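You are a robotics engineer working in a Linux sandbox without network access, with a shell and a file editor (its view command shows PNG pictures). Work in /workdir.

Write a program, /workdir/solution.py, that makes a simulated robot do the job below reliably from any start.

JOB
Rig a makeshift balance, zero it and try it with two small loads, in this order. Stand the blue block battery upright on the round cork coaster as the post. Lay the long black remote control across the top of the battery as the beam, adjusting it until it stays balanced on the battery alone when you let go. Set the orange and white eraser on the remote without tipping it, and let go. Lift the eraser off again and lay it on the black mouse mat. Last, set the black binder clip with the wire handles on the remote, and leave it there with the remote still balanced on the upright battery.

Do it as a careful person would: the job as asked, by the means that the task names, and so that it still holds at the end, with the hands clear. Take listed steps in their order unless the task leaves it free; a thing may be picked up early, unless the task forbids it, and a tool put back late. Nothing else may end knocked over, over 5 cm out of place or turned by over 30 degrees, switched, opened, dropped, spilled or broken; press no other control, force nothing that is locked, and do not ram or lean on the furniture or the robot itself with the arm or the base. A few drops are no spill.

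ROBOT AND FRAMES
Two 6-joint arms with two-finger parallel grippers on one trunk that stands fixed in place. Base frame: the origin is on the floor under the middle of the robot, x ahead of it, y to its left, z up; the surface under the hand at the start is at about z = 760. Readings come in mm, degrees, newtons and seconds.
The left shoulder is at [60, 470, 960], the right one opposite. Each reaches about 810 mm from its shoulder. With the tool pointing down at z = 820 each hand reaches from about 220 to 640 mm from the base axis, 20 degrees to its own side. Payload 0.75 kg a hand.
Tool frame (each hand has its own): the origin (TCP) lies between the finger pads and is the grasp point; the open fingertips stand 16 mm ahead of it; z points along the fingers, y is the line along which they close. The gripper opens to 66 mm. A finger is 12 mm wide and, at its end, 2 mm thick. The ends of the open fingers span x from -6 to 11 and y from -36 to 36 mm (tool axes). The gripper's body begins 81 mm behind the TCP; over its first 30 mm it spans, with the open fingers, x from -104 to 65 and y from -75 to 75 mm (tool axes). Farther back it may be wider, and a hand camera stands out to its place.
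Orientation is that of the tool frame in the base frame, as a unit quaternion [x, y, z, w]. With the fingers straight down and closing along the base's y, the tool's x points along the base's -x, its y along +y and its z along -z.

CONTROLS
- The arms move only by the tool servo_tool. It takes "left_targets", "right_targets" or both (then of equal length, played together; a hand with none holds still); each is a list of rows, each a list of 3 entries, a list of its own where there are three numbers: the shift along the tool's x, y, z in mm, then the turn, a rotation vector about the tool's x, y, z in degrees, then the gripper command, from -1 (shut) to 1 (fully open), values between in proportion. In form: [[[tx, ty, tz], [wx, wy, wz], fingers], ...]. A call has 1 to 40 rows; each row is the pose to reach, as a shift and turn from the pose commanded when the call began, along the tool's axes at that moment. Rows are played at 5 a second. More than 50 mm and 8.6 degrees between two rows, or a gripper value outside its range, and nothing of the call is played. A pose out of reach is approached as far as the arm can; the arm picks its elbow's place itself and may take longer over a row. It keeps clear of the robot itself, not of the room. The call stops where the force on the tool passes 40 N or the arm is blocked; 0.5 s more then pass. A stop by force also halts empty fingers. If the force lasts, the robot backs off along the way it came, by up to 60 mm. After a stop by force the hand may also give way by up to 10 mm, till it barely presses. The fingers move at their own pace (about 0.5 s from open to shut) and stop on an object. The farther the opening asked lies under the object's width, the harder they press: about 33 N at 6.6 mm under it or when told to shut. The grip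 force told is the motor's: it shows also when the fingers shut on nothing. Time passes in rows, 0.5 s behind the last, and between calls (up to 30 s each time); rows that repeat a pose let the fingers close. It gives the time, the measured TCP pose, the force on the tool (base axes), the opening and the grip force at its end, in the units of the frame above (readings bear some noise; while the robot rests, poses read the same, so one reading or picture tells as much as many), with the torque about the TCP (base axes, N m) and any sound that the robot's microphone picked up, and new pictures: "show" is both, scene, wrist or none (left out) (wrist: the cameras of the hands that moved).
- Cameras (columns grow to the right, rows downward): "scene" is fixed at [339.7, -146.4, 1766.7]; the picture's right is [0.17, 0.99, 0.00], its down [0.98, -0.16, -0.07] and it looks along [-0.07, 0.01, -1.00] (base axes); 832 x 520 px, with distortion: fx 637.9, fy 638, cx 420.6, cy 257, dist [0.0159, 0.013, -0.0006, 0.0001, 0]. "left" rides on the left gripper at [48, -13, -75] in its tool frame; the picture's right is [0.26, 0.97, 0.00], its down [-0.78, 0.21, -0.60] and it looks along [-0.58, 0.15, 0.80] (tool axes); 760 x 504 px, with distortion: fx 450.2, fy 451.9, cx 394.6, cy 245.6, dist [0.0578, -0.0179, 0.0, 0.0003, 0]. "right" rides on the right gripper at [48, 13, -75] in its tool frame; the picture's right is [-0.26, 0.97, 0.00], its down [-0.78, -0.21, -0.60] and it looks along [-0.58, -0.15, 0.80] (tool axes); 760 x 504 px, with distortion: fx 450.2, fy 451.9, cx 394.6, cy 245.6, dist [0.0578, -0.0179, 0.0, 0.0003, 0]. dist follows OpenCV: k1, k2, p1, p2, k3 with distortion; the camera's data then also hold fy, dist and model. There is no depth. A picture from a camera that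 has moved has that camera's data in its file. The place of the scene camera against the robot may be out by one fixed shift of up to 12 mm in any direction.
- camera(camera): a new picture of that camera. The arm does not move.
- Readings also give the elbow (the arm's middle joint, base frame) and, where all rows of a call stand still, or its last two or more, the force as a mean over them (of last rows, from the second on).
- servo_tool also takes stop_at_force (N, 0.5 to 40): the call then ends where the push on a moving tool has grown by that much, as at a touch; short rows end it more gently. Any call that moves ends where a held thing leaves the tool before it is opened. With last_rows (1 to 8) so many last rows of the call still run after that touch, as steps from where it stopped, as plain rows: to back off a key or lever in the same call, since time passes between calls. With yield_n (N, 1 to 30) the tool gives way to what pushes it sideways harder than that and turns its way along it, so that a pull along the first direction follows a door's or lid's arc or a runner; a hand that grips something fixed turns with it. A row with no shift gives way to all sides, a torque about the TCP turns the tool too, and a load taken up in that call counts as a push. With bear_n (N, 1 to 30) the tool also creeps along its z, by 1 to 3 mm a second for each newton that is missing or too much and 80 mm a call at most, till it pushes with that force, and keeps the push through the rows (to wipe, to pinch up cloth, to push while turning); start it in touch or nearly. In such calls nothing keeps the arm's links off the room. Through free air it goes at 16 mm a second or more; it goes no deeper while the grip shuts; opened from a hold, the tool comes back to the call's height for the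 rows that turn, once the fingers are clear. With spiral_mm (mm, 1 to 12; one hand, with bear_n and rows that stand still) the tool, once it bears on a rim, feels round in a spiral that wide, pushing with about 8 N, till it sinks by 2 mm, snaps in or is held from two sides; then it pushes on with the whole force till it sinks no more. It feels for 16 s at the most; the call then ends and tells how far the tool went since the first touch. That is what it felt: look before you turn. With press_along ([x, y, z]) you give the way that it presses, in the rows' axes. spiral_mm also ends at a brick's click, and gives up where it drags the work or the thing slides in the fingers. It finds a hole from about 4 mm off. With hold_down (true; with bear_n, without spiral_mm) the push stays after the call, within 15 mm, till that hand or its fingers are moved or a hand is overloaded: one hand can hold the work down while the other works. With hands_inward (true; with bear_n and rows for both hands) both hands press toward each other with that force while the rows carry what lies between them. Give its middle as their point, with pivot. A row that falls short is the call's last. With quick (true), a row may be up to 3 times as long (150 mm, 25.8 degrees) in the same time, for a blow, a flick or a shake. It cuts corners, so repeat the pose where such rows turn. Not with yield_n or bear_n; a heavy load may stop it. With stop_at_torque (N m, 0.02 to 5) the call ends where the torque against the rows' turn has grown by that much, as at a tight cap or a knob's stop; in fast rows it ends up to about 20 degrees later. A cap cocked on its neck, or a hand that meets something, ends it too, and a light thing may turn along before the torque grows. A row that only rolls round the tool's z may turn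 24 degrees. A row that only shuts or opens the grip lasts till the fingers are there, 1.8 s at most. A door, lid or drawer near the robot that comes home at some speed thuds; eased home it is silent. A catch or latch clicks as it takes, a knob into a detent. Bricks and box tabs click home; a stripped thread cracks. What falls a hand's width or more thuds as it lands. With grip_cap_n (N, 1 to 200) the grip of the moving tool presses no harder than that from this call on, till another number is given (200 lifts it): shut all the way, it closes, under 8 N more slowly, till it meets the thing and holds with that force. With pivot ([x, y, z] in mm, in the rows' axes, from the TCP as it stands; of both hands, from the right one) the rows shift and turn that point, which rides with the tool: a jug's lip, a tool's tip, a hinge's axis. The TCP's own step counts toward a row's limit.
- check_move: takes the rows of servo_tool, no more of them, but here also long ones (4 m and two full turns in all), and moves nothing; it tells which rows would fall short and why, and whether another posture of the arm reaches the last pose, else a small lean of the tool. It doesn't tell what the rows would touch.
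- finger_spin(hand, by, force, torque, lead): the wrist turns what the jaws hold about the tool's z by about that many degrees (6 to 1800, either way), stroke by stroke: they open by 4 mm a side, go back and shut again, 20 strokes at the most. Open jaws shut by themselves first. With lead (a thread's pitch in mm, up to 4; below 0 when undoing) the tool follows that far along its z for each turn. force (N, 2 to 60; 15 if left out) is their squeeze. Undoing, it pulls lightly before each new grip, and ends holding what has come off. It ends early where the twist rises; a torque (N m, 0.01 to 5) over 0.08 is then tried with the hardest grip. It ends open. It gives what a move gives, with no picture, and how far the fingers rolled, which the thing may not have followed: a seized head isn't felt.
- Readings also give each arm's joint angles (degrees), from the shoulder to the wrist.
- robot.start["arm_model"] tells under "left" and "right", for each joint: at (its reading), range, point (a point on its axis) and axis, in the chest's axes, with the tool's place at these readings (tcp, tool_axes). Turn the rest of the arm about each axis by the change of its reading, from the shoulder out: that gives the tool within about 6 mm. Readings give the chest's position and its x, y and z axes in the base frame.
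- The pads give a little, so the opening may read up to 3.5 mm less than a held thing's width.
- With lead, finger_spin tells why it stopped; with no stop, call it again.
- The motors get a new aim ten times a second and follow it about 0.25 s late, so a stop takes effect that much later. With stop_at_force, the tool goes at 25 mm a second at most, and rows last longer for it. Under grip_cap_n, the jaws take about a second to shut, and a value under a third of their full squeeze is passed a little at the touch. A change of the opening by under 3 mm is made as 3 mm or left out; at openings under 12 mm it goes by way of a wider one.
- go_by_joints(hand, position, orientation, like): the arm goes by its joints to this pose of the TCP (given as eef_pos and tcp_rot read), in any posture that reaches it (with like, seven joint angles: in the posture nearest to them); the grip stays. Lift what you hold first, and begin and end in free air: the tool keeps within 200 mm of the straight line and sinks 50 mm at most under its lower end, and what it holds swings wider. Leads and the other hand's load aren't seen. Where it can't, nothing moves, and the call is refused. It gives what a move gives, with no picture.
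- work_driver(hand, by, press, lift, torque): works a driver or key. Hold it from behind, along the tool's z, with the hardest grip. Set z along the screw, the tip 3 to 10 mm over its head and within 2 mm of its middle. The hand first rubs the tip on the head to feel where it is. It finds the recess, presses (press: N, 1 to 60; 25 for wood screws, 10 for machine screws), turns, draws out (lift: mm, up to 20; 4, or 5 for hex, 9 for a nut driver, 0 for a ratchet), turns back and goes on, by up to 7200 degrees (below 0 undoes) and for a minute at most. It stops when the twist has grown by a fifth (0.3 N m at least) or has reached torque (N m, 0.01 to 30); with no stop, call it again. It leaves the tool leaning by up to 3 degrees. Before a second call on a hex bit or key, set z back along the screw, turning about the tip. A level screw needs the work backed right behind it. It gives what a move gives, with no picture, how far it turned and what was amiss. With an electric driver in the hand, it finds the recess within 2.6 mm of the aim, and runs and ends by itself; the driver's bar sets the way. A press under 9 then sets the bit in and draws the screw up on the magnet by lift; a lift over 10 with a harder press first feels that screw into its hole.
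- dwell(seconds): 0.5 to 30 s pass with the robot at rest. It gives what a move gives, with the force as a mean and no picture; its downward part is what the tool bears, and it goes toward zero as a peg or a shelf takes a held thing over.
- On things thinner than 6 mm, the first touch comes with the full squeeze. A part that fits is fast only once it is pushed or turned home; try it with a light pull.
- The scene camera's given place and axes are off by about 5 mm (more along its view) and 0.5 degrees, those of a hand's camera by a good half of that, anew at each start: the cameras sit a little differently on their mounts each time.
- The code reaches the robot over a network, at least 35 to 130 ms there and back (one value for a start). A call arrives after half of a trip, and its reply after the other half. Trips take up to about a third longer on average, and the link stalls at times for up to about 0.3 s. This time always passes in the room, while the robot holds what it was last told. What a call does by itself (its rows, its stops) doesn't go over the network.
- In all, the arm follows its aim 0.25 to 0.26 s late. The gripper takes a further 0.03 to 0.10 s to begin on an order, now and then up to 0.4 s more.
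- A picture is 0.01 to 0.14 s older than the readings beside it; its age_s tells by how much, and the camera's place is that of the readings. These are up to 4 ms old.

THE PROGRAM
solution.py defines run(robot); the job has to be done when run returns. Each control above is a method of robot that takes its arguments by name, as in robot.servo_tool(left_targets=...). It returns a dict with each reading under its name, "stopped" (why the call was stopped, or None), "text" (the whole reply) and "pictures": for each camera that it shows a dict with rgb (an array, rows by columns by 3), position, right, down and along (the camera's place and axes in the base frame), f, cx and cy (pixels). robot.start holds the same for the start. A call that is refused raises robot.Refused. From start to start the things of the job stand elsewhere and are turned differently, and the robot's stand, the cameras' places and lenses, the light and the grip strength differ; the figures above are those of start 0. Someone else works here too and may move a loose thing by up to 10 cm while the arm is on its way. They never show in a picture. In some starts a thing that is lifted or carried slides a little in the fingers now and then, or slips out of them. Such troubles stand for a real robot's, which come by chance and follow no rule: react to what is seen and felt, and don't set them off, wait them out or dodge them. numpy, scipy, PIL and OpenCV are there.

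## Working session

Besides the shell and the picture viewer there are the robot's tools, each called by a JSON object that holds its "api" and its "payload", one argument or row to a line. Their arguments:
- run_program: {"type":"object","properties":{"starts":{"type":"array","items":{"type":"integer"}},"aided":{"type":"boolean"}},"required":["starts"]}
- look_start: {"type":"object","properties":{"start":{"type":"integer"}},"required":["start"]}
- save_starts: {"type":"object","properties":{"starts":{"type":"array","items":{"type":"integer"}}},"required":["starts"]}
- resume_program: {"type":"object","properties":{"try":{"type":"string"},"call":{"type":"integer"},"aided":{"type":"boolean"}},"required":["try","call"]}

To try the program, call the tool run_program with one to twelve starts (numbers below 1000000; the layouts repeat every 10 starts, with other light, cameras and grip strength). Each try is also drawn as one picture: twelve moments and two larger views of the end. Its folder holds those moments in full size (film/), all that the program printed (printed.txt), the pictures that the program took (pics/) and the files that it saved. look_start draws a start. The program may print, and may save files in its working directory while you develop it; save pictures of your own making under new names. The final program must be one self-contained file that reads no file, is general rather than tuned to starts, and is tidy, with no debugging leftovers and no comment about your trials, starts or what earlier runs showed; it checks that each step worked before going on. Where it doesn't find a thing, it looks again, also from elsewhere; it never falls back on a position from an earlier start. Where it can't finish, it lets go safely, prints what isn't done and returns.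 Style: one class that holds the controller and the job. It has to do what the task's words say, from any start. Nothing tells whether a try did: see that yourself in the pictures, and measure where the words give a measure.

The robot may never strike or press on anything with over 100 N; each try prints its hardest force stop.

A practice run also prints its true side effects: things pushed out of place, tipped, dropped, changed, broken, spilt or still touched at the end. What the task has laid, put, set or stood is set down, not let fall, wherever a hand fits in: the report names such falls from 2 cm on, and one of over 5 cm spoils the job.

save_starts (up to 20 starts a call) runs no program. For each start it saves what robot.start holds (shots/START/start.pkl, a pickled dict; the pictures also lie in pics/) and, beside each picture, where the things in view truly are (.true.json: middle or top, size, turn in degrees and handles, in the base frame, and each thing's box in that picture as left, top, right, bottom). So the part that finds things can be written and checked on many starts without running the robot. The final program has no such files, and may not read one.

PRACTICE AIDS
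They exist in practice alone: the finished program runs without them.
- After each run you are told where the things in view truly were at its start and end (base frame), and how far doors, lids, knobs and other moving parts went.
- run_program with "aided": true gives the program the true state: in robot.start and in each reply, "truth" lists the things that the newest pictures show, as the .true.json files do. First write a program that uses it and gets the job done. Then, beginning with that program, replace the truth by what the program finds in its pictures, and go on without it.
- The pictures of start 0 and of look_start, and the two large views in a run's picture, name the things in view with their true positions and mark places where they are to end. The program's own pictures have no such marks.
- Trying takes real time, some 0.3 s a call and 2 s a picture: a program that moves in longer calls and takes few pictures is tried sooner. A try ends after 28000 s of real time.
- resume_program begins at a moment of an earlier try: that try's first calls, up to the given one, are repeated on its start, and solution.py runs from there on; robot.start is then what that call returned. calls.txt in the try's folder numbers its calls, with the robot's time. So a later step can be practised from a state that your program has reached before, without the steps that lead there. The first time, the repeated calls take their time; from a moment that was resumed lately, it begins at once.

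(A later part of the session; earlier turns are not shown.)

{"api": "run_program", "payload": {
  "starts": [232,233,234,235,236,237,238,239,240,241],
  "aided": false
}}

```text
start 232: the program ran to its end; ended at 667 s after 319 calls; force stops 0; side effects: none; picture: runs/042_start232/film.png
truly, at the start (base frame, mm): block battery middle [460.0, -180.0, 787.0], turned -90.0 degrees; coaster middle [480.0, -60.0, 766.0], turned -90.0 degrees; remote control middle [323.0, 170.0, 769.0], turned -175.0 degrees; eraser middle [380.0, -50.0, 769.0], turned -90.0 degrees; mouse mat middle [471.0, -143.0, 761.0], turned -91.0 degrees; binder clip middle [380.0, -160.0, 771.0], turned 0.0 degrees; number pad dot key middle [410.0, 66.0, 785.0], slid to -0.0 (shut 0.0, open 4.0); number pad enter key middle [420.0, 47.0, 786.0], slid to -0.0 (shut 0.0, open 4.0); number pad zero key middle [410.0, 95.0, 785.0], slid to -0.0 (shut 0.0, open 4.0); number pad three key middle [429.0, 66.0, 786.0], slid to -0.0 (shut 0.0, open 4.0); number pad two key middle [429.0, 85.0, 786.0], slid to -0.0 (shut 0.0, open 4.0); number pad one key middle [429.0, 104.0, 786.0], slid to -0.0 (shut 0.0, open 4.0); number pad six key middle [448.0, 66.0, 787.0], slid to -0.0 (shut 0.0, open 4.0); right key middle [409.0, 128.0, 785.0], slid to -0.0 (shut 0.0, open 4.0); number pad five key middle [448.0, 85.0, 787.0], slid to -0.0 (shut 0.0, open 4.0); number pad plus key middle [458.0, 47.0, 788.0], slid to -0.0 (shut 0.0, open 4.0)
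truly, at the end (base frame, mm): block battery middle [480.0, -63.0, 793.0], turned -52.0 degrees; coaster middle [480.0, -60.0, 766.0], turned -90.0 degrees; remote control middle [477.0, -61.0, 826.0], turned -142.0 degrees; eraser middle [470.0, -188.0, 769.0], turned -180.0 degrees; mouse mat middle [472.0, -143.0, 761.0], turned -91.0 degrees; binder clip middle [488.0, -52.0, 841.0], turned -52.0 degrees; space key middle [408.0, 335.0, 785.0], slid to -0.0 (shut 0.0, open 4.0); second alt key middle [408.0, 264.0, 785.0], slid to -0.0 (shut 0.0, open 4.0); fn key middle [408.0, 240.0, 785.0], slid to -0.0 (shut 0.0, open 4.0); m key middle [427.0, 300.0, 786.0], slid to -0.0 (shut 0.0, open 4.0); n key middle [427.0, 319.0, 786.0], slid to -0.0 (shut 0.0, open 4.0); comma key middle [427.0, 281.0, 786.0], slid to -0.0 (shut 0.0, open 4.0); b key middle [427.0, 338.0, 786.0], slid to -0.0 (shut 0.0, open 4.0); dot key middle [427.0, 261.0, 786.0], slid to -0.0 (shut 0.0, open 4.0); menu key middle [409.0, 216.0, 785.0], slid to -0.0 (shut 0.0, open 4.0); slash key middle [427.0, 242.0, 786.0], slid to -0.0 (shut 0.0, open 4.0)
truly, parts that move: number pad dot key slides from 0 (shut) to 4 (open) mm: -0 at the start, -0 to -0 on the way, -0 at the end; number pad enter key slides from 0 (shut) to 4 (open) mm: -0 at the start, -0 to -0 on the way, -0 at the end; number pad zero key slides from 0 (shut) to 4 (open) mm: -0 at the start, -0 to -0 on the way, -0 at the end; number pad three key slides from 0 (shut) to 4 (open) mm: -0 at the start, -0 to -0 on the way, -0 at the end; number pad two key slides from 0 (shut) to 4 (open) mm: -0 at the start, -0 to -0 on the way, -0 at the end; number pad one key slides from 0 (shut) to 4 (open) mm: -0 at the start,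 -0 to -0 on the way, -0 at the end; number pad six key slides from 0 (shut) to 4 (open) mm: -0 at the start, -0 to -0 on the way, -0 at the end; right key slides from 0 (shut) to 4 (open) mm: -0 at the start, -0 to -0 on the way, -0 at the end
The job is done.

start 233: the program ran to its end; ended at 602 s after 282 calls; force stops 0; side effects: none; picture: runs/042_start233/film.png
truly, at the start (base frame, mm): block battery middle [410.0, -180.0, 787.0], turned -90.0 degrees; coaster middle [430.0, -60.0, 766.0], turned -90.0 degrees; remote control middle [283.0, 124.0, 769.0], turned 13.0 degrees; eraser middle [330.0, -50.0, 769.0], turned -90.0 degrees; mouse mat middle [421.0, -143.0, 761.0], turned -91.0 degrees; binder clip middle [330.0, -160.0, 771.0], turned 0.0 degrees; computer glass door middle [549.0, -331.0, 996.0], turned to 0.0 degrees (shut 0.0, open 48.0); back thumb button middle [489.0, -207.0, 784.0], slid to -0.0 (shut 0.0, open 1.0); forward thumb button middle [488.0, -191.0, 784.0], slid to -0.0 (shut 0.0, open 1.0); number pad dot key middle [360.0, 66.0, 785.0], slid to -0.0 (shut 0.0, open 4.0); number pad zero key middle [360.0, 95.0, 785.0], slid to -0.0 (shut 0.0, open 4.0); number pad enter key middle [370.0, 47.0, 786.0], slid to -0.0 (shut 0.0, open 4.0); number pad three key middle [379.0, 66.0, 786.0], slid to -0.0 (shut 0.0, open 4.0); number pad two key middle [379.0, 85.0, 786.0], slid to -0.0 (shut 0.0, open 4.0); right key middle [359.0, 128.0, 785.0], slid to -0.0 (shut 0.0, open 4.0); left mouse button middle [502.0, -169.0, 789.0], slid to -0.0 (shut 0.0, open 1.0)
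truly, at the end (base frame, mm): block battery middle [431.0, -61.0, 793.0], turned -55.0 degrees; coaster middle [430.0, -60.0, 766.0], turned -90.0 degrees; remote control middle [429.0, -59.0, 826.0], turned 36.0 degrees; eraser middle [420.0, -186.0, 769.0], turned -180.0 degrees; mouse mat middle [422.0, -143.0, 761.0], turned -91.0 degrees; binder clip middle [440.0, -51.0, 841.0], turned -54.0 degrees; space key middle [358.0, 335.0, 785.0], slid to -0.0 (shut 0.0, open 4.0); second alt key middle [358.0, 264.0, 785.0], slid to -0.0 (shut 0.0, open 4.0); m key middle [377.0, 300.0, 786.0], slid to -0.0 (shut 0.0, open 4.0); n key middle [377.0, 319.0, 786.0], slid to -0.0 (shut 0.0, open 4.0); comma key middle [377.0, 281.0, 786.0], slid to -0.0 (shut 0.0, open 4.0); b key middle [377.0, 338.0, 786.0], slid to -0.0 (shut 0.0, open 4.0); fn key middle [358.0, 240.0, 785.0], slid to -0.0 (shut 0.0, open 4.0); dot key middle [377.0, 262.0, 786.0], slid to -0.0 (shut 0.0, open 4.0); v key middle [376.0, 357.0, 786.0], slid to -0.0 (shut 0.0, open 4.0); j key middle [396.0, 309.0, 787.0], slid to -0.0 (shut 0.0, open 4.0)
truly, parts that move: computer glass door turns from 0 (shut) to 48 (open) degrees: 0 at the start, 0 to 0 on the way, 0 at the end; back thumb button slides from 0 (shut) to 1 (open) mm: -0 at the start, -0 to -0 on the way, -0 at the end; forward thumb button slides from 0 (shut) to 1 (open) mm: -0 at the start, -0 to -0 on the way, -0 at the end; number pad dot key slides from 0 (shut) to 4 (open) mm: -0 at the start, -0 to -0 on the way, -0 at the end; number pad zero key slides from 0 (shut) to 4 (open) mm: -0 at the start, -0 to -0 on the way, -0 at the end; number pad enter key slides from 0 (shut) to 4 (open) mm: -0 at the start, -0 to -0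 on the way, -0 at the end; number pad three key slides from 0 (shut) to 4 (open) mm: -0 at the start, -0 to -0 on the way, -0 at the end; number pad two key slides from 0 (shut) to 4 (open) mm: -0 at the start, -0 to -0 on the way, -0 at the end
The job is done.

start 234: the program ran to its end; ended at 730 s after 344 calls; force stops 0; side effects: none; picture: runs/042_start234/film.png
truly, at the start (base frame, mm): block battery middle [410.0, -130.0, 787.0], turned -90.0 degrees; coaster middle [430.0, -10.0, 766.0], turned -90.0 degrees; remote control middle [279.0, 190.0, 769.0], turned -172.0 degrees; eraser middle [330.0, 0.0, 769.0], turned -90.0 degrees; mouse mat middle [421.0, -93.0, 761.0], turned -91.0 degrees; binder clip middle [330.0, -110.0, 771.0], turned 0.0 degrees; number pad enter key middle [370.0, 97.0, 786.0], slid to -0.0 (shut 0.0, open 4.0); number pad dot key middle [360.0, 116.0, 785.0], slid to -0.0 (shut 0.0, open 4.0); number pad three key middle [379.0, 116.0, 786.0], slid to -0.0 (shut 0.0, open 4.0); number pad six key middle [398.0, 116.0, 787.0], slid to -0.0 (shut 0.0, open 4.0); number pad plus key middle [408.0, 97.0, 788.0], slid to -0.0 (shut 0.0, open 4.0); number pad two key middle [379.0, 135.0, 786.0], slid to -0.0 (shut 0.0, open 4.0); number pad zero key middle [360.0, 145.0, 785.0], slid to -0.0 (shut 0.0, open 4.0); number pad five key middle [398.0, 135.0, 787.0], slid to -0.0 (shut 0.0, open 4.0); number pad nine key middle [417.0, 117.0, 788.0], slid to -0.0 (shut 0.0, open 4.0); number pad one key middle [379.0, 154.0, 786.0], slid to -0.0 (shut 0.0, open 4.0)
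truly, at the end (base frame, mm): block battery middle [429.0, -10.0, 793.0], turned -50.0 degrees; coaster middle [430.0, -10.0, 766.0], turned -90.0 degrees; remote control middle [428.0, -11.0, 826.0], turned -140.0 degrees; eraser middle [422.0, -138.0, 769.0], turned 180.0 degrees; mouse mat middle [421.0, -93.0, 761.0], turned -91.0 degrees; binder clip middle [437.0, -3.0, 841.0], turned -50.0 degrees; second alt key middle [358.0, 314.0, 785.0], slid to -0.0 (shut 0.0, open 4.0); fn key middle [358.0, 290.0, 785.0], slid to -0.0 (shut 0.0, open 4.0); menu key middle [359.0, 266.0, 785.0], slid to -0.0 (shut 0.0, open 4.0); dot key middle [377.0, 312.0, 786.0], slid to -0.0 (shut 0.0, open 4.0); slash key middle [377.0, 292.0, 786.0], slid to -0.0 (shut 0.0, open 4.0); comma key middle [377.0, 331.0, 786.0], slid to -0.0 (shut 0.0, open 4.0); second ctrl key middle [359.0, 242.0, 785.0], slid to -0.0 (shut 0.0, open 4.0); m key middle [377.0, 350.0, 786.0], slid to -0.0 (shut 0.0, open 4.0); space key middle [358.0, 385.0, 785.0], slid to -0.0 (shut 0.0, open 4.0); second shift key middle [378.0, 257.0, 786.0], slid to -0.0 (shut 0.0, open 4.0)
truly, parts that move: number pad enter key slides from 0 (shut) to 4 (open) mm: -0 at the start, -0 to -0 on the way, -0 at the end; number pad dot key slides from 0 (shut) to 4 (open) mm: -0 at the start, -0 to -0 on the way, -0 at the end; number pad three key slides from 0 (shut) to 4 (open) mm: -0 at the start, -0 to -0 on the way, -0 at the end; number pad six key slides from 0 (shut) to 4 (open) mm: -0 at the start, -0 to -0 on the way, -0 at the end; number pad plus key slides from 0 (shut) to 4 (open) mm: -0 at the start, -0 to -0 on the way, -0 at the end; number pad two key slides from 0 (shut) to 4 (open) mm: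 -0 at the start, -0 to -0 on the way, -0 at the end; number pad zero key slides from 0 (shut) to 4 (open) mm: -0 at the start, -0 to -0 on the way, -0 at the end; number pad five key slides from 0 (shut) to 4 (open) mm: -0 at the start, -0 to -0 on the way, -0 at the end
Setback: the remote control is not where it was
The job is done.

start 235: the program ran to its end; ended at 605 s after 293 calls; force stops 0; side effects: none; picture: runs/042_start235/film.png
truly, at the start (base frame, mm): block battery middle [460.0, -130.0, 787.0], turned -90.0 degrees; coaster middle [480.0, -10.0, 766.0], turned -90.0 degrees; remote control middle [336.0, 164.0, 769.0], turned -179.0 degrees; eraser middle [380.0, 0.0, 769.0], turned -90.0 degrees; mouse mat middle [471.0, -93.0, 761.0], turned -91.0 degrees; binder clip middle [380.0, -110.0, 771.0], turned 0.0 degrees; number pad dot key middle [410.0, 116.0, 785.0], slid to -0.0 (shut 0.0, open 4.0); number pad zero key middle [410.0, 145.0, 785.0], slid to -0.0 (shut 0.0, open 4.0); number pad enter key middle [420.0, 97.0, 786.0], slid to -0.0 (shut 0.0, open 4.0); number pad three key middle [429.0, 116.0, 786.0], slid to -0.0 (shut 0.0, open 4.0); number pad two key middle [429.0, 135.0, 786.0], slid to -0.0 (shut 0.0, open 4.0); right key middle [409.0, 178.0, 785.0], slid to -0.0 (shut 0.0, open 4.0); number pad one key middle [429.0, 154.0, 786.0], slid to -0.0 (shut 0.0, open 4.0); down key middle [409.0, 197.0, 785.0], slid to -0.0 (shut 0.0, open 4.0); number pad six key middle [448.0, 116.0, 787.0], slid to -0.0 (shut 0.0, open 4.0); number pad five key middle [448.0, 135.0, 787.0], slid to -0.0 (shut 0.0, open 4.0)
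truly, at the end (base frame, mm): block battery middle [481.0, -9.0, 793.0], turned -48.0 degrees; coaster middle [480.0, -10.0, 766.0], turned -90.0 degrees; remote control middle [479.0, -10.0, 826.0], turned -138.0 degrees; eraser middle [471.0, -138.0, 769.0], turned -180.0 degrees; mouse mat middle [471.0, -93.0, 761.0], turned -91.0 degrees; binder clip middle [491.0, 0.0, 841.0], turned -48.0 degrees; second alt key middle [408.0, 314.0, 785.0], slid to -0.0 (shut 0.0, open 4.0); fn key middle [408.0, 290.0, 785.0], slid to -0.0 (shut 0.0, open 4.0); menu key middle [409.0, 266.0, 785.0], slid to -0.0 (shut 0.0, open 4.0); second ctrl key middle [409.0, 242.0, 785.0], slid to -0.0 (shut 0.0, open 4.0); dot key middle [427.0, 311.0, 786.0], slid to -0.0 (shut 0.0, open 4.0); slash key middle [427.0, 292.0, 786.0], slid to -0.0 (shut 0.0, open 4.0); comma key middle [427.0, 331.0, 786.0], slid to -0.0 (shut 0.0, open 4.0); space key middle [408.0, 385.0, 785.0], slid to -0.0 (shut 0.0, open 4.0); m key middle [427.0, 350.0, 786.0], slid to -0.0 (shut 0.0, open 4.0); second shift key middle [428.0, 257.0, 786.0], slid to -0.0 (shut 0.0, open 4.0)
truly, parts that move: number pad dot key slides from 0 (shut) to 4 (open) mm: -0 at the start, -0 to -0 on the way, -0 at the end; number pad zero key slides from 0 (shut) to 4 (open) mm: -0 at the start, -0 to -0 on the way, -0 at the end; number pad enter key slides from 0 (shut) to 4 (open) mm: -0 at the start, -0 to -0 on the way, -0 at the end; number pad three key slides from 0 (shut) to 4 (open) mm: -0 at the start, -0 to -0 on the way, -0 at the end; number pad two key slides from 0 (shut) to 4 (open) mm: -0 at the start, -0 to -0 on the way, -0 at the end; right key slides from 0 (shut) to 4 (open) mm: -0 at the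 start, -0 to -0 on the way, -0 at the end; number pad one key slides from 0 (shut) to 4 (open) mm: -0 at the start, -0 to -0 on the way, -0 at the end; down key slides from 0 (shut) to 4 (open) mm: -0 at the start, -0 to -0 on the way, -0 at the end
The job is done.

start 236: the program ran to its end; ended at 629 s after 294 calls; force stops 0; side effects: none; picture: runs/042_start236/film.png
truly, at the start (base frame, mm): block battery middle [410.0, -130.0, 787.0], turned -90.0 degrees; coaster middle [430.0, -10.0, 766.0], turned -90.0 degrees; remote control middle [285.0, 171.0, 769.0], turned 175.0 degrees; eraser middle [330.0, 0.0, 769.0], turned -90.0 degrees; mouse mat middle [421.0, -93.0, 761.0], turned -91.0 degrees; binder clip middle [330.0, -110.0, 771.0], turned 0.0 degrees; number pad four key middle [398.0, 155.0, 787.0], slid to -0.0 (shut 0.0, open 4.0); number pad seven key middle [417.0, 155.0, 788.0], slid to -0.0 (shut 0.0, open 4.0); number pad five key middle [398.0, 135.0, 787.0], slid to -0.0 (shut 0.0, open 4.0); number pad eight key middle [417.0, 136.0, 788.0], slid to -0.0 (shut 0.0, open 4.0); number pad one key middle [379.0, 154.0, 786.0], slid to -0.0 (shut 0.0, open 4.0); number pad two key middle [379.0, 135.0, 786.0], slid to -0.0 (shut 0.0, open 4.0); pgdn key middle [417.0, 179.0, 788.0], slid to -0.0 (shut 0.0, open 4.0); num key middle [436.0, 155.0, 790.0], slid to -0.0 (shut 0.0, open 4.0); number pad six key middle [398.0, 116.0, 787.0], slid to -0.0 (shut 0.0, open 4.0); number pad slash key middle [436.0, 136.0, 790.0], slid to -0.0 (shut 0.0, open 4.0)
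truly, at the end (base frame, mm): block battery middle [430.0, -10.0, 793.0], turned -53.0 degrees; coaster middle [430.0, -10.0, 766.0], turned -90.0 degrees; remote control middle [429.0, -8.0, 826.0], turned -143.0 degrees; eraser middle [421.0, -138.0, 769.0], turned -180.0 degrees; mouse mat middle [422.0, -92.0, 761.0], turned -91.0 degrees; binder clip middle [439.0, 0.0, 841.0], turned -53.0 degrees; second alt key middle [358.0, 314.0, 785.0], slid to -0.0 (shut 0.0, open 4.0); fn key middle [358.0, 290.0, 785.0], slid to -0.0 (shut 0.0, open 4.0); menu key middle [359.0, 266.0, 785.0], slid to -0.0 (shut 0.0, open 4.0); dot key middle [377.0, 312.0, 786.0], slid to -0.0 (shut 0.0, open 4.0); slash key middle [377.0, 292.0, 786.0], slid to -0.0 (shut 0.0, open 4.0); second ctrl key middle [359.0, 242.0, 785.0], slid to -0.0 (shut 0.0, open 4.0); comma key middle [377.0, 331.0, 786.0], slid to -0.0 (shut 0.0, open 4.0); m key middle [377.0, 350.0, 786.0], slid to -0.0 (shut 0.0, open 4.0); second shift key middle [378.0, 257.0, 786.0], slid to -0.0 (shut 0.0, open 4.0); space key middle [358.0, 385.0, 785.0], slid to -0.0 (shut 0.0, open 4.0)
truly, parts that move: number pad four key slides from 0 (shut) to 4 (open) mm: -0 at the start, -0 to -0 on the way, -0 at the end; number pad seven key slides from 0 (shut) to 4 (open) mm: -0 at the start, -0 to -0 on the way, -0 at the end; number pad five key slides from 0 (shut) to 4 (open) mm: -0 at the start, -0 to -0 on the way, -0 at the end; number pad eight key slides from 0 (shut) to 4 (open) mm: -0 at the start, -0 to -0 on the way, -0 at the end; number pad one key slides from 0 (shut) to 4 (open) mm: -0 at the start, -0 to -0 on the way, -0 at the end; number pad two key slides from 0 (shut) to 4 (open) mm: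 -0 at the start, -0 to -0 on the way, -0 at the end; pgdn key slides from 0 (shut) to 4 (open) mm: -0 at the start, -0 to -0 on the way, -0 at the end; num key slides from 0 (shut) to 4 (open) mm: -0 at the start, -0 to -0 on the way, -0 at the end
The job is done.

start 237: the program ran to its end; ended at 637 s after 296 calls; force stops 0; side effects: none; picture: runs/042_start237/film.png
truly, at the start (base frame, mm): block battery middle [460.0, -130.0, 787.0], turned -90.0 degrees; coaster middle [480.0, -10.0, 766.0], turned -90.0 degrees; remote control middle [330.0, 177.0, 769.0], turned 5.0 degrees; eraser middle [380.0, 0.0, 769.0], turned -90.0 degrees; mouse mat middle [472.0, -93.0, 761.0], turned -91.0 degrees; binder clip middle [380.0, -110.0, 771.0], turned 0.0 degrees; computer glass door middle [599.0, -281.0, 996.0], turned to 0.0 degrees (shut 0.0, open 48.0); number pad dot key middle [410.0, 116.0, 785.0], slid to -0.0 (shut 0.0, open 4.0); number pad enter key middle [420.0, 97.0, 786.0], slid to -0.0 (shut 0.0, open 4.0); number pad zero key middle [410.0, 145.0, 785.0], slid to -0.0 (shut 0.0, open 4.0); number pad three key middle [429.0, 116.0, 786.0], slid to -0.0 (shut 0.0, open 4.0); forward thumb button middle [538.0, -141.0, 784.0], slid to -0.0 (shut 0.0, open 1.0); back thumb button middle [539.0, -157.0, 784.0], slid to -0.0 (shut 0.0, open 1.0); number pad two key middle [429.0, 135.0, 786.0], slid to -0.0 (shut 0.0, open 4.0); right key middle [409.0, 178.0, 785.0], slid to -0.0 (shut 0.0, open 4.0); number pad one key middle [429.0, 154.0, 786.0], slid to -0.0 (shut 0.0, open 4.0)
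truly, at the end (base frame, mm): block battery middle [480.0, -10.0, 793.0], turned -48.0 degrees; coaster middle [481.0, -10.0, 766.0], turned -90.0 degrees; remote control middle [480.0, -10.0, 826.0], turned 42.0 degrees; eraser middle [470.0, -137.0, 769.0], turned -179.0 degrees; mouse mat middle [472.0, -93.0, 761.0], turned -91.0 degrees; binder clip middle [489.0, -2.0, 841.0], turned -49.0 degrees; second alt key middle [408.0, 314.0, 785.0], slid to -0.0 (shut 0.0, open 4.0); fn key middle [408.0, 290.0, 785.0], slid to -0.0 (shut 0.0, open 4.0); menu key middle [409.0, 266.0, 785.0], slid to -0.0 (shut 0.0, open 4.0); second ctrl key middle [409.0, 242.0, 785.0], slid to -0.0 (shut 0.0, open 4.0); slash key middle [427.0, 293.0, 786.0], slid to -0.0 (shut 0.0, open 4.0); second shift key middle [428.0, 257.0, 786.0], slid to -0.0 (shut 0.0, open 4.0); left key middle [409.0, 216.0, 785.0], slid to -0.0 (shut 0.0, open 4.0); down key middle [409.0, 197.0, 785.0], slid to -0.0 (shut 0.0, open 4.0); enter key middle [447.0, 252.0, 787.0], slid to -0.0 (shut 0.0, open 4.0); right key middle [409.0, 178.0, 785.0], slid to -0.0 (shut 0.0, open 4.0)
truly, parts that move: computer glass door turns from 0 (shut) to 48 (open) degrees: 0 at the start, 0 to 0 on the way, 0 at the end; number pad dot key slides from 0 (shut) to 4 (open) mm: -0 at the start, -0 to -0 on the way, -0 at the end; number pad enter key slides from 0 (shut) to 4 (open) mm: -0 at the start, -0 to -0 on the way, -0 at the end; number pad zero key slides from 0 (shut) to 4 (open) mm: -0 at the start, -0 to -0 on the way, -0 at the end; number pad three key slides from 0 (shut) to 4 (open) mm: -0 at the start, -0 to -0 on the way, -0 at the end; forward thumb button slides from 0 (shut) to 1 (open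) mm: -0 at the start, -0 to -0 on the way, -0 at the end; back thumb button slides from 0 (shut) to 1 (open) mm: -0 at the start, -0 to -0 on the way, -0 at the end; number pad two key slides from 0 (shut) to 4 (open) mm: -0 at the start, -0 to -0 on the way, -0 at the end
The job is done.

start 238: the program ran to its end; ended at 629 s after 299 calls; force stops 0; side effects: none; picture: runs/042_start238/film.png
truly, at the start (base frame, mm): block battery middle [460.0, -130.0, 787.0], turned -90.0 degrees; coaster middle [480.0, -10.0, 766.0], turned -90.0 degrees; remote control middle [329.0, 173.0, 769.0], turned -169.0 degrees; eraser middle [380.0, 0.0, 769.0], turned -90.0 degrees; mouse mat middle [471.0, -93.0, 761.0], turned -91.0 degrees; binder clip middle [380.0, -110.0, 771.0], turned 0.0 degrees; computer glass door middle [599.0, -281.0, 996.0], turned to 0.0 degrees (shut 0.0, open 48.0); forward thumb button middle [538.0, -141.0, 784.0], slid to -0.0 (shut 0.0, open 1.0); back thumb button middle [539.0, -157.0, 784.0], slid to -0.0 (shut 0.0, open 1.0); number pad dot key middle [410.0, 116.0, 785.0], slid to -0.0 (shut 0.0, open 4.0); number pad enter key middle [420.0, 97.0, 786.0], slid to -0.0 (shut 0.0, open 4.0); left mouse button middle [552.0, -119.0, 789.0], slid to -0.0 (shut 0.0, open 1.0); number pad zero key middle [410.0, 145.0, 785.0], slid to -0.0 (shut 0.0, open 4.0); number pad three key middle [429.0, 116.0, 786.0], slid to -0.0 (shut 0.0, open 4.0); number pad two key middle [429.0, 135.0, 786.0], slid to -0.0 (shut 0.0, open 4.0); scroll wheel middle [567.0, -118.0, 786.0], turned to -0.0 degrees (shut 0.0, open 360.0)
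truly, at the end (base frame, mm): block battery middle [480.0, -10.0, 793.0], turned -49.0 degrees; coaster middle [480.0, -10.0, 766.0], turned -90.0 degrees; remote control middle [480.0, -9.0, 826.0], turned -139.0 degrees; eraser middle [469.0, -139.0, 769.0], turned -180.0 degrees; mouse mat middle [472.0, -93.0, 761.0], turned -91.0 degrees; binder clip middle [489.0, -1.0, 841.0], turned -49.0 degrees; second alt key middle [408.0, 314.0, 785.0], slid to -0.0 (shut 0.0, open 4.0); fn key middle [408.0, 290.0, 785.0], slid to -0.0 (shut 0.0, open 4.0); menu key middle [409.0, 266.0, 785.0], slid to -0.0 (shut 0.0, open 4.0); second ctrl key middle [409.0, 242.0, 785.0], slid to -0.0 (shut 0.0, open 4.0); dot key middle [427.0, 311.0, 786.0], slid to -0.0 (shut 0.0, open 4.0); slash key middle [427.0, 292.0, 786.0], slid to -0.0 (shut 0.0, open 4.0); comma key middle [427.0, 331.0, 786.0], slid to -0.0 (shut 0.0, open 4.0); space key middle [408.0, 385.0, 785.0], slid to -0.0 (shut 0.0, open 4.0); m key middle [427.0, 350.0, 786.0], slid to -0.0 (shut 0.0, open 4.0); second shift key middle [428.0, 257.0, 786.0], slid to -0.0 (shut 0.0, open 4.0)
truly, parts that move: computer glass door turns from 0 (shut) to 48 (open) degrees: 0 at the start, 0 to 0 on the way, 0 at the end; forward thumb button slides from 0 (shut) to 1 (open) mm: -0 at the start, -0 to -0 on the way, -0 at the end; back thumb button slides from 0 (shut) to 1 (open) mm: -0 at the start, -0 to -0 on the way, -0 at the end; number pad dot key slides from 0 (shut) to 4 (open) mm: -0 at the start, -0 to -0 on the way, -0 at the end; number pad enter key slides from 0 (shut) to 4 (open) mm: -0 at the start, -0 to -0 on the way, -0 at the end; left mouse button slides from 0 (shut) to 1 (open) mm: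 -0 at the start, -0 to -0 on the way, -0 at the end; number pad zero key slides from 0 (shut) to 4 (open) mm: -0 at the start, -0 to -0 on the way, -0 at the end; number pad three key slides from 0 (shut) to 4 (open) mm: -0 at the start, -0 to -0 on the way, -0 at the end
The job is done.

start 239: the program ran to its end; ended at 652 s after 303 calls; force stops 0; side effects: none; picture: runs/042_start239/film.png
truly, at the start (base frame, mm): block battery middle [460.0, -180.0, 787.0], turned -90.0 degrees; coaster middle [480.0, -60.0, 766.0], turned -90.0 degrees; remote control middle [330.0, 121.0, 769.0], turned -10.0 degrees; eraser middle [380.0, -50.0, 769.0], turned -90.0 degrees; mouse mat middle [471.0, -143.0, 761.0], turned -91.0 degrees; binder clip middle [380.0, -160.0, 771.0], turned 0.0 degrees; number pad zero key middle [410.0, 95.0, 785.0], slid to -0.0 (shut 0.0, open 4.0); number pad one key middle [429.0, 104.0, 786.0], slid to -0.0 (shut 0.0, open 4.0); right key middle [409.0, 128.0, 785.0], slid to -0.0 (shut 0.0, open 4.0); number pad two key middle [429.0, 85.0, 786.0], slid to -0.0 (shut 0.0, open 4.0); number pad four key middle [448.0, 105.0, 787.0], slid to -0.0 (shut 0.0, open 4.0); number pad dot key middle [410.0, 66.0, 785.0], slid to -0.0 (shut 0.0, open 4.0); number pad five key middle [448.0, 85.0, 787.0], slid to -0.0 (shut 0.0, open 4.0); number pad three key middle [429.0, 66.0, 786.0], slid to -0.0 (shut 0.0, open 4.0); down key middle [409.0, 147.0, 785.0], slid to -0.0 (shut 0.0, open 4.0); up key middle [428.0, 147.0, 786.0], slid to -0.0 (shut 0.0, open 4.0)
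truly, at the end (base frame, mm): block battery middle [480.0, -61.0, 793.0], turned -49.0 degrees; coaster middle [480.0, -60.0, 766.0], turned -90.0 degrees; remote control middle [478.0, -59.0, 826.0], turned 41.0 degrees; eraser middle [473.0, -187.0, 769.0], turned -180.0 degrees; mouse mat middle [472.0, -143.0, 761.0], turned -91.0 degrees; binder clip middle [488.0, -49.0, 841.0], turned -48.0 degrees; space key middle [408.0, 335.0, 785.0], slid to -0.0 (shut 0.0, open 4.0); second alt key middle [408.0, 264.0, 785.0], slid to -0.0 (shut 0.0, open 4.0); n key middle [427.0, 319.0, 786.0], slid to -0.0 (shut 0.0, open 4.0); m key middle [427.0, 300.0, 786.0], slid to -0.0 (shut 0.0, open 4.0); fn key middle [408.0, 240.0, 785.0], slid to -0.0 (shut 0.0, open 4.0); b key middle [427.0, 338.0, 786.0], slid to -0.0 (shut 0.0, open 4.0); comma key middle [427.0, 281.0, 786.0], slid to -0.0 (shut 0.0, open 4.0); v key middle [426.0, 357.0, 786.0], slid to -0.0 (shut 0.0, open 4.0); dot key middle [427.0, 261.0, 786.0], slid to -0.0 (shut 0.0, open 4.0); alt key middle [407.0, 407.0, 785.0], slid to -0.0 (shut 0.0, open 4.0)
truly, parts that move: number pad zero key slides from 0 (shut) to 4 (open) mm: -0 at the start, -0 to -0 on the way, -0 at the end; number pad one key slides from 0 (shut) to 4 (open) mm: -0 at the start, -0 to -0 on the way, -0 at the end; right key slides from 0 (shut) to 4 (open) mm: -0 at the start, -0 to -0 on the way, -0 at the end; number pad two key slides from 0 (shut) to 4 (open) mm: -0 at the start, -0 to -0 on the way, -0 at the end; number pad four key slides from 0 (shut) to 4 (open) mm: -0 at the start, -0 to -0 on the way, -0 at the end; number pad dot key slides from 0 (shut) to 4 (open) mm: -0 at the start, -0 to -0 on the way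, -0 at the end; number pad five key slides from 0 (shut) to 4 (open) mm: -0 at the start, -0 to -0 on the way, -0 at the end; number pad three key slides from 0 (shut) to 4 (open) mm: -0 at the start, -0 to -0 on the way, -0 at the end
Setback: the binder clip is not where it was
The job is done.

start 240: the program ran to its end; ended at 604 s after 275 calls; force stops 0; side effects: none; picture: runs/042_start240/film.png
truly, at the start (base frame, mm): block battery middle [410.0, -180.0, 787.0], turned -90.0 degrees; coaster middle [430.0, -60.0, 766.0], turned -90.0 degrees; remote control middle [290.0, 168.0, 769.0], turned 175.0 degrees; eraser middle [330.0, -50.0, 769.0], turned -90.0 degrees; mouse mat middle [422.0, -143.0, 761.0], turned -91.0 degrees; binder clip middle [330.0, -160.0, 771.0], turned 0.0 degrees; number pad enter key middle [370.0, 47.0, 786.0], slid to -0.0 (shut 0.0, open 4.0); number pad dot key middle [360.0, 66.0, 785.0], slid to -0.0 (shut 0.0, open 4.0); number pad three key middle [379.0, 66.0, 786.0], slid to -0.0 (shut 0.0, open 4.0); number pad six key middle [398.0, 67.0, 787.0], slid to -0.0 (shut 0.0, open 4.0); number pad plus key middle [408.0, 48.0, 788.0], slid to -0.0 (shut 0.0, open 4.0); number pad two key middle [379.0, 85.0, 786.0], slid to -0.0 (shut 0.0, open 4.0); number pad zero key middle [360.0, 95.0, 785.0], slid to -0.0 (shut 0.0, open 4.0); number pad five key middle [398.0, 86.0, 787.0], slid to -0.0 (shut 0.0, open 4.0); number pad nine key middle [417.0, 67.0, 788.0], slid to -0.0 (shut 0.0, open 4.0); number pad one key middle [379.0, 104.0, 786.0], slid to -0.0 (shut 0.0, open 4.0)
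truly, at the end (base frame, mm): block battery middle [431.0, -60.0, 793.0], turned -56.0 degrees; coaster middle [430.0, -60.0, 766.0], turned -90.0 degrees; remote control middle [429.0, -58.0, 826.0], turned -146.0 degrees; eraser middle [421.0, -187.0, 769.0], turned -180.0 degrees; mouse mat middle [422.0, -142.0, 761.0], turned -91.0 degrees; binder clip middle [440.0, -50.0, 841.0], turned -56.0 degrees; space key middle [357.0, 335.0, 785.0], slid to -0.0 (shut 0.0, open 4.0); second alt key middle [358.0, 264.0, 785.0], slid to -0.0 (shut 0.0, open 4.0); n key middle [377.0, 319.0, 786.0], slid to -0.0 (shut 0.0, open 4.0); m key middle [377.0, 300.0, 786.0], slid to -0.0 (shut 0.0, open 4.0); b key middle [376.0, 338.0, 786.0], slid to -0.0 (shut 0.0, open 4.0); comma key middle [377.0, 281.0, 786.0], slid to -0.0 (shut 0.0, open 4.0); fn key middle [358.0, 240.0, 785.0], slid to -0.0 (shut 0.0, open 4.0); v key middle [376.0, 357.0, 786.0], slid to -0.0 (shut 0.0, open 4.0); dot key middle [377.0, 262.0, 786.0], slid to -0.0 (shut 0.0, open 4.0); j key middle [396.0, 309.0, 787.0], slid to -0.0 (shut 0.0, open 4.0)
truly, parts that move: number pad enter key slides from 0 (shut) to 4 (open) mm: -0 at the start, -0 to -0 on the way, -0 at the end; number pad dot key slides from 0 (shut) to 4 (open) mm: -0 at the start, -0 to -0 on the way, -0 at the end; number pad three key slides from 0 (shut) to 4 (open) mm: -0 at the start, -0 to -0 on the way, -0 at the end; number pad six key slides from 0 (shut) to 4 (open) mm: -0 at the start, -0 to -0 on the way, -0 at the end; number pad plus key slides from 0 (shut) to 4 (open) mm: -0 at the start, -0 to -0 on the way, -0 at the end; number pad two key slides from 0 (shut) to 4 (open) mm: -0 at the start, -0 to -0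 on the way, -0 at the end; number pad zero key slides from 0 (shut) to 4 (open) mm: -0 at the start, -0 to -0 on the way, -0 at the end; number pad five key slides from 0 (shut) to 4 (open) mm: -0 at the start, -0 to -0 on the way, -0 at the end
The job is done.

start 241: the program ran to its end; ended at 3480 s after 1495 calls; force stops 0; side effects: none; picture: runs/042_start241/film.png
truly, at the start (base frame, mm): block battery middle [410.0, -130.0, 787.0], turned -90.0 degrees; coaster middle [430.0, -10.0, 766.0], turned -90.0 degrees; remote control middle [274.0, 205.0, 769.0], turned 5.0 degrees; eraser middle [330.0, 0.0, 769.0], turned -90.0 degrees; mouse mat middle [422.0, -93.0, 761.0], turned -91.0 degrees; binder clip middle [330.0, -110.0, 771.0], turned 0.0 degrees; number pad zero key middle [360.0, 145.0, 785.0], slid to -0.0 (shut 0.0, open 4.0); number pad dot key middle [360.0, 116.0, 785.0], slid to -0.0 (shut 0.0, open 4.0); number pad two key middle [379.0, 135.0, 786.0], slid to -0.0 (shut 0.0, open 4.0); number pad one key middle [379.0, 154.0, 786.0], slid to -0.0 (shut 0.0, open 4.0); number pad three key middle [379.0, 116.0, 786.0], slid to -0.0 (shut 0.0, open 4.0); number pad enter key middle [370.0, 97.0, 786.0], slid to -0.0 (shut 0.0, open 4.0); right key middle [359.0, 178.0, 785.0], slid to -0.0 (shut 0.0, open 4.0); number pad five key middle [398.0, 136.0, 787.0], slid to -0.0 (shut 0.0, open 4.0); number pad four key middle [398.0, 155.0, 787.0], slid to -0.0 (shut 0.0, open 4.0); number pad six key middle [398.0, 117.0, 787.0], slid to -0.0 (shut 0.0, open 4.0)
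truly, at the end (base frame, mm): block battery middle [432.0, -11.0, 793.0], turned -58.0 degrees; coaster middle [430.0, -10.0, 766.0], turned -90.0 degrees; remote control middle [430.0, -9.0, 826.0], turned -148.0 degrees; eraser middle [420.0, -136.0, 769.0], turned 90.0 degrees; mouse mat middle [421.0, -93.0, 761.0], turned -91.0 degrees; binder clip middle [329.0, -111.0, 771.0], turned 0.0 degrees; menu key middle [359.0, 266.0, 785.0], slid to -0.0 (shut 0.0, open 4.0); comma key middle [377.0, 331.0, 786.0], slid to -0.0 (shut 0.0, open 4.0); second ctrl key middle [359.0, 242.0, 785.0], slid to -0.0 (shut 0.0, open 4.0); m key middle [377.0, 350.0, 786.0], slid to -0.0 (shut 0.0, open 4.0); second shift key middle [378.0, 257.0, 786.0], slid to -0.0 (shut 0.0, open 4.0); space key middle [357.0, 385.0, 785.0], slid to -0.0 (shut 0.0, open 4.0); semicolon key middle [396.0, 302.0, 787.0], slid to -0.0 (shut 0.0, open 4.0); l key middle [396.0, 321.0, 787.0], slid to -0.0 (shut 0.0, open 4.0); quote key middle [397.0, 283.0, 787.0], slid to -0.0 (shut 0.0, open 4.0); left key middle [359.0, 216.0, 785.0], slid to -0.0 (shut 0.0, open 4.0)
truly, parts that move: number pad zero key slides from 0 (shut) to 4 (open) mm: -0 at the start, -0 to -0 on the way, -0 at the end; number pad dot key slides from 0 (shut) to 4 (open) mm: -0 at the start, -0 to -0 on the way, -0 at the end; number pad two key slides from 0 (shut) to 4 (open) mm: -0 at the start, -0 to -0 on the way, -0 at the end; number pad one key slides from 0 (shut) to 4 (open) mm: -0 at the start, -0 to -0 on the way, -0 at the end; number pad three key slides from 0 (shut) to 4 (open) mm: -0 at the start, -0 to -0 on the way, -0 at the end; number pad enter key slides from 0 (shut) to 4 (open) mm: -0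 at the start, -0 to -0 on the way, -0 at the end; right key slides from 0 (shut) to 4 (open) mm: -0 at the start, -0 to -0 on the way, -0 at the end; number pad five key slides from 0 (shut) to 4 (open) mm: -0 at the start, -0 to -0 on the way, -0 at the end
Setback: stopped in row 11 (right hand): the held thing left the tool; the commanded pose is now the measured one
Setback: the eraser is not where it was
Setback: stopped in row 11 (left hand): the held thing left the tool; the commanded pose is now the measured one
Setback: the remote control is not where it was
Setback: the remote control is not where it was
Setback: the fingers cannot get at the eraser
Setback: stopped in row 10 (left hand): the held thing left the tool; the commanded pose is now the measured one
Setback: the fingers cannot get at the eraser
Setback: stopped in row 5 (left hand): the held thing left the tool; the commanded pose is now the measured one
Setback: the fingers cannot get at the eraser
Setback: the fingers cannot get at the eraser
Not done: set the eraser on the remote; lay the eraser on the mouse mat; set the binder clip on the remote.
```

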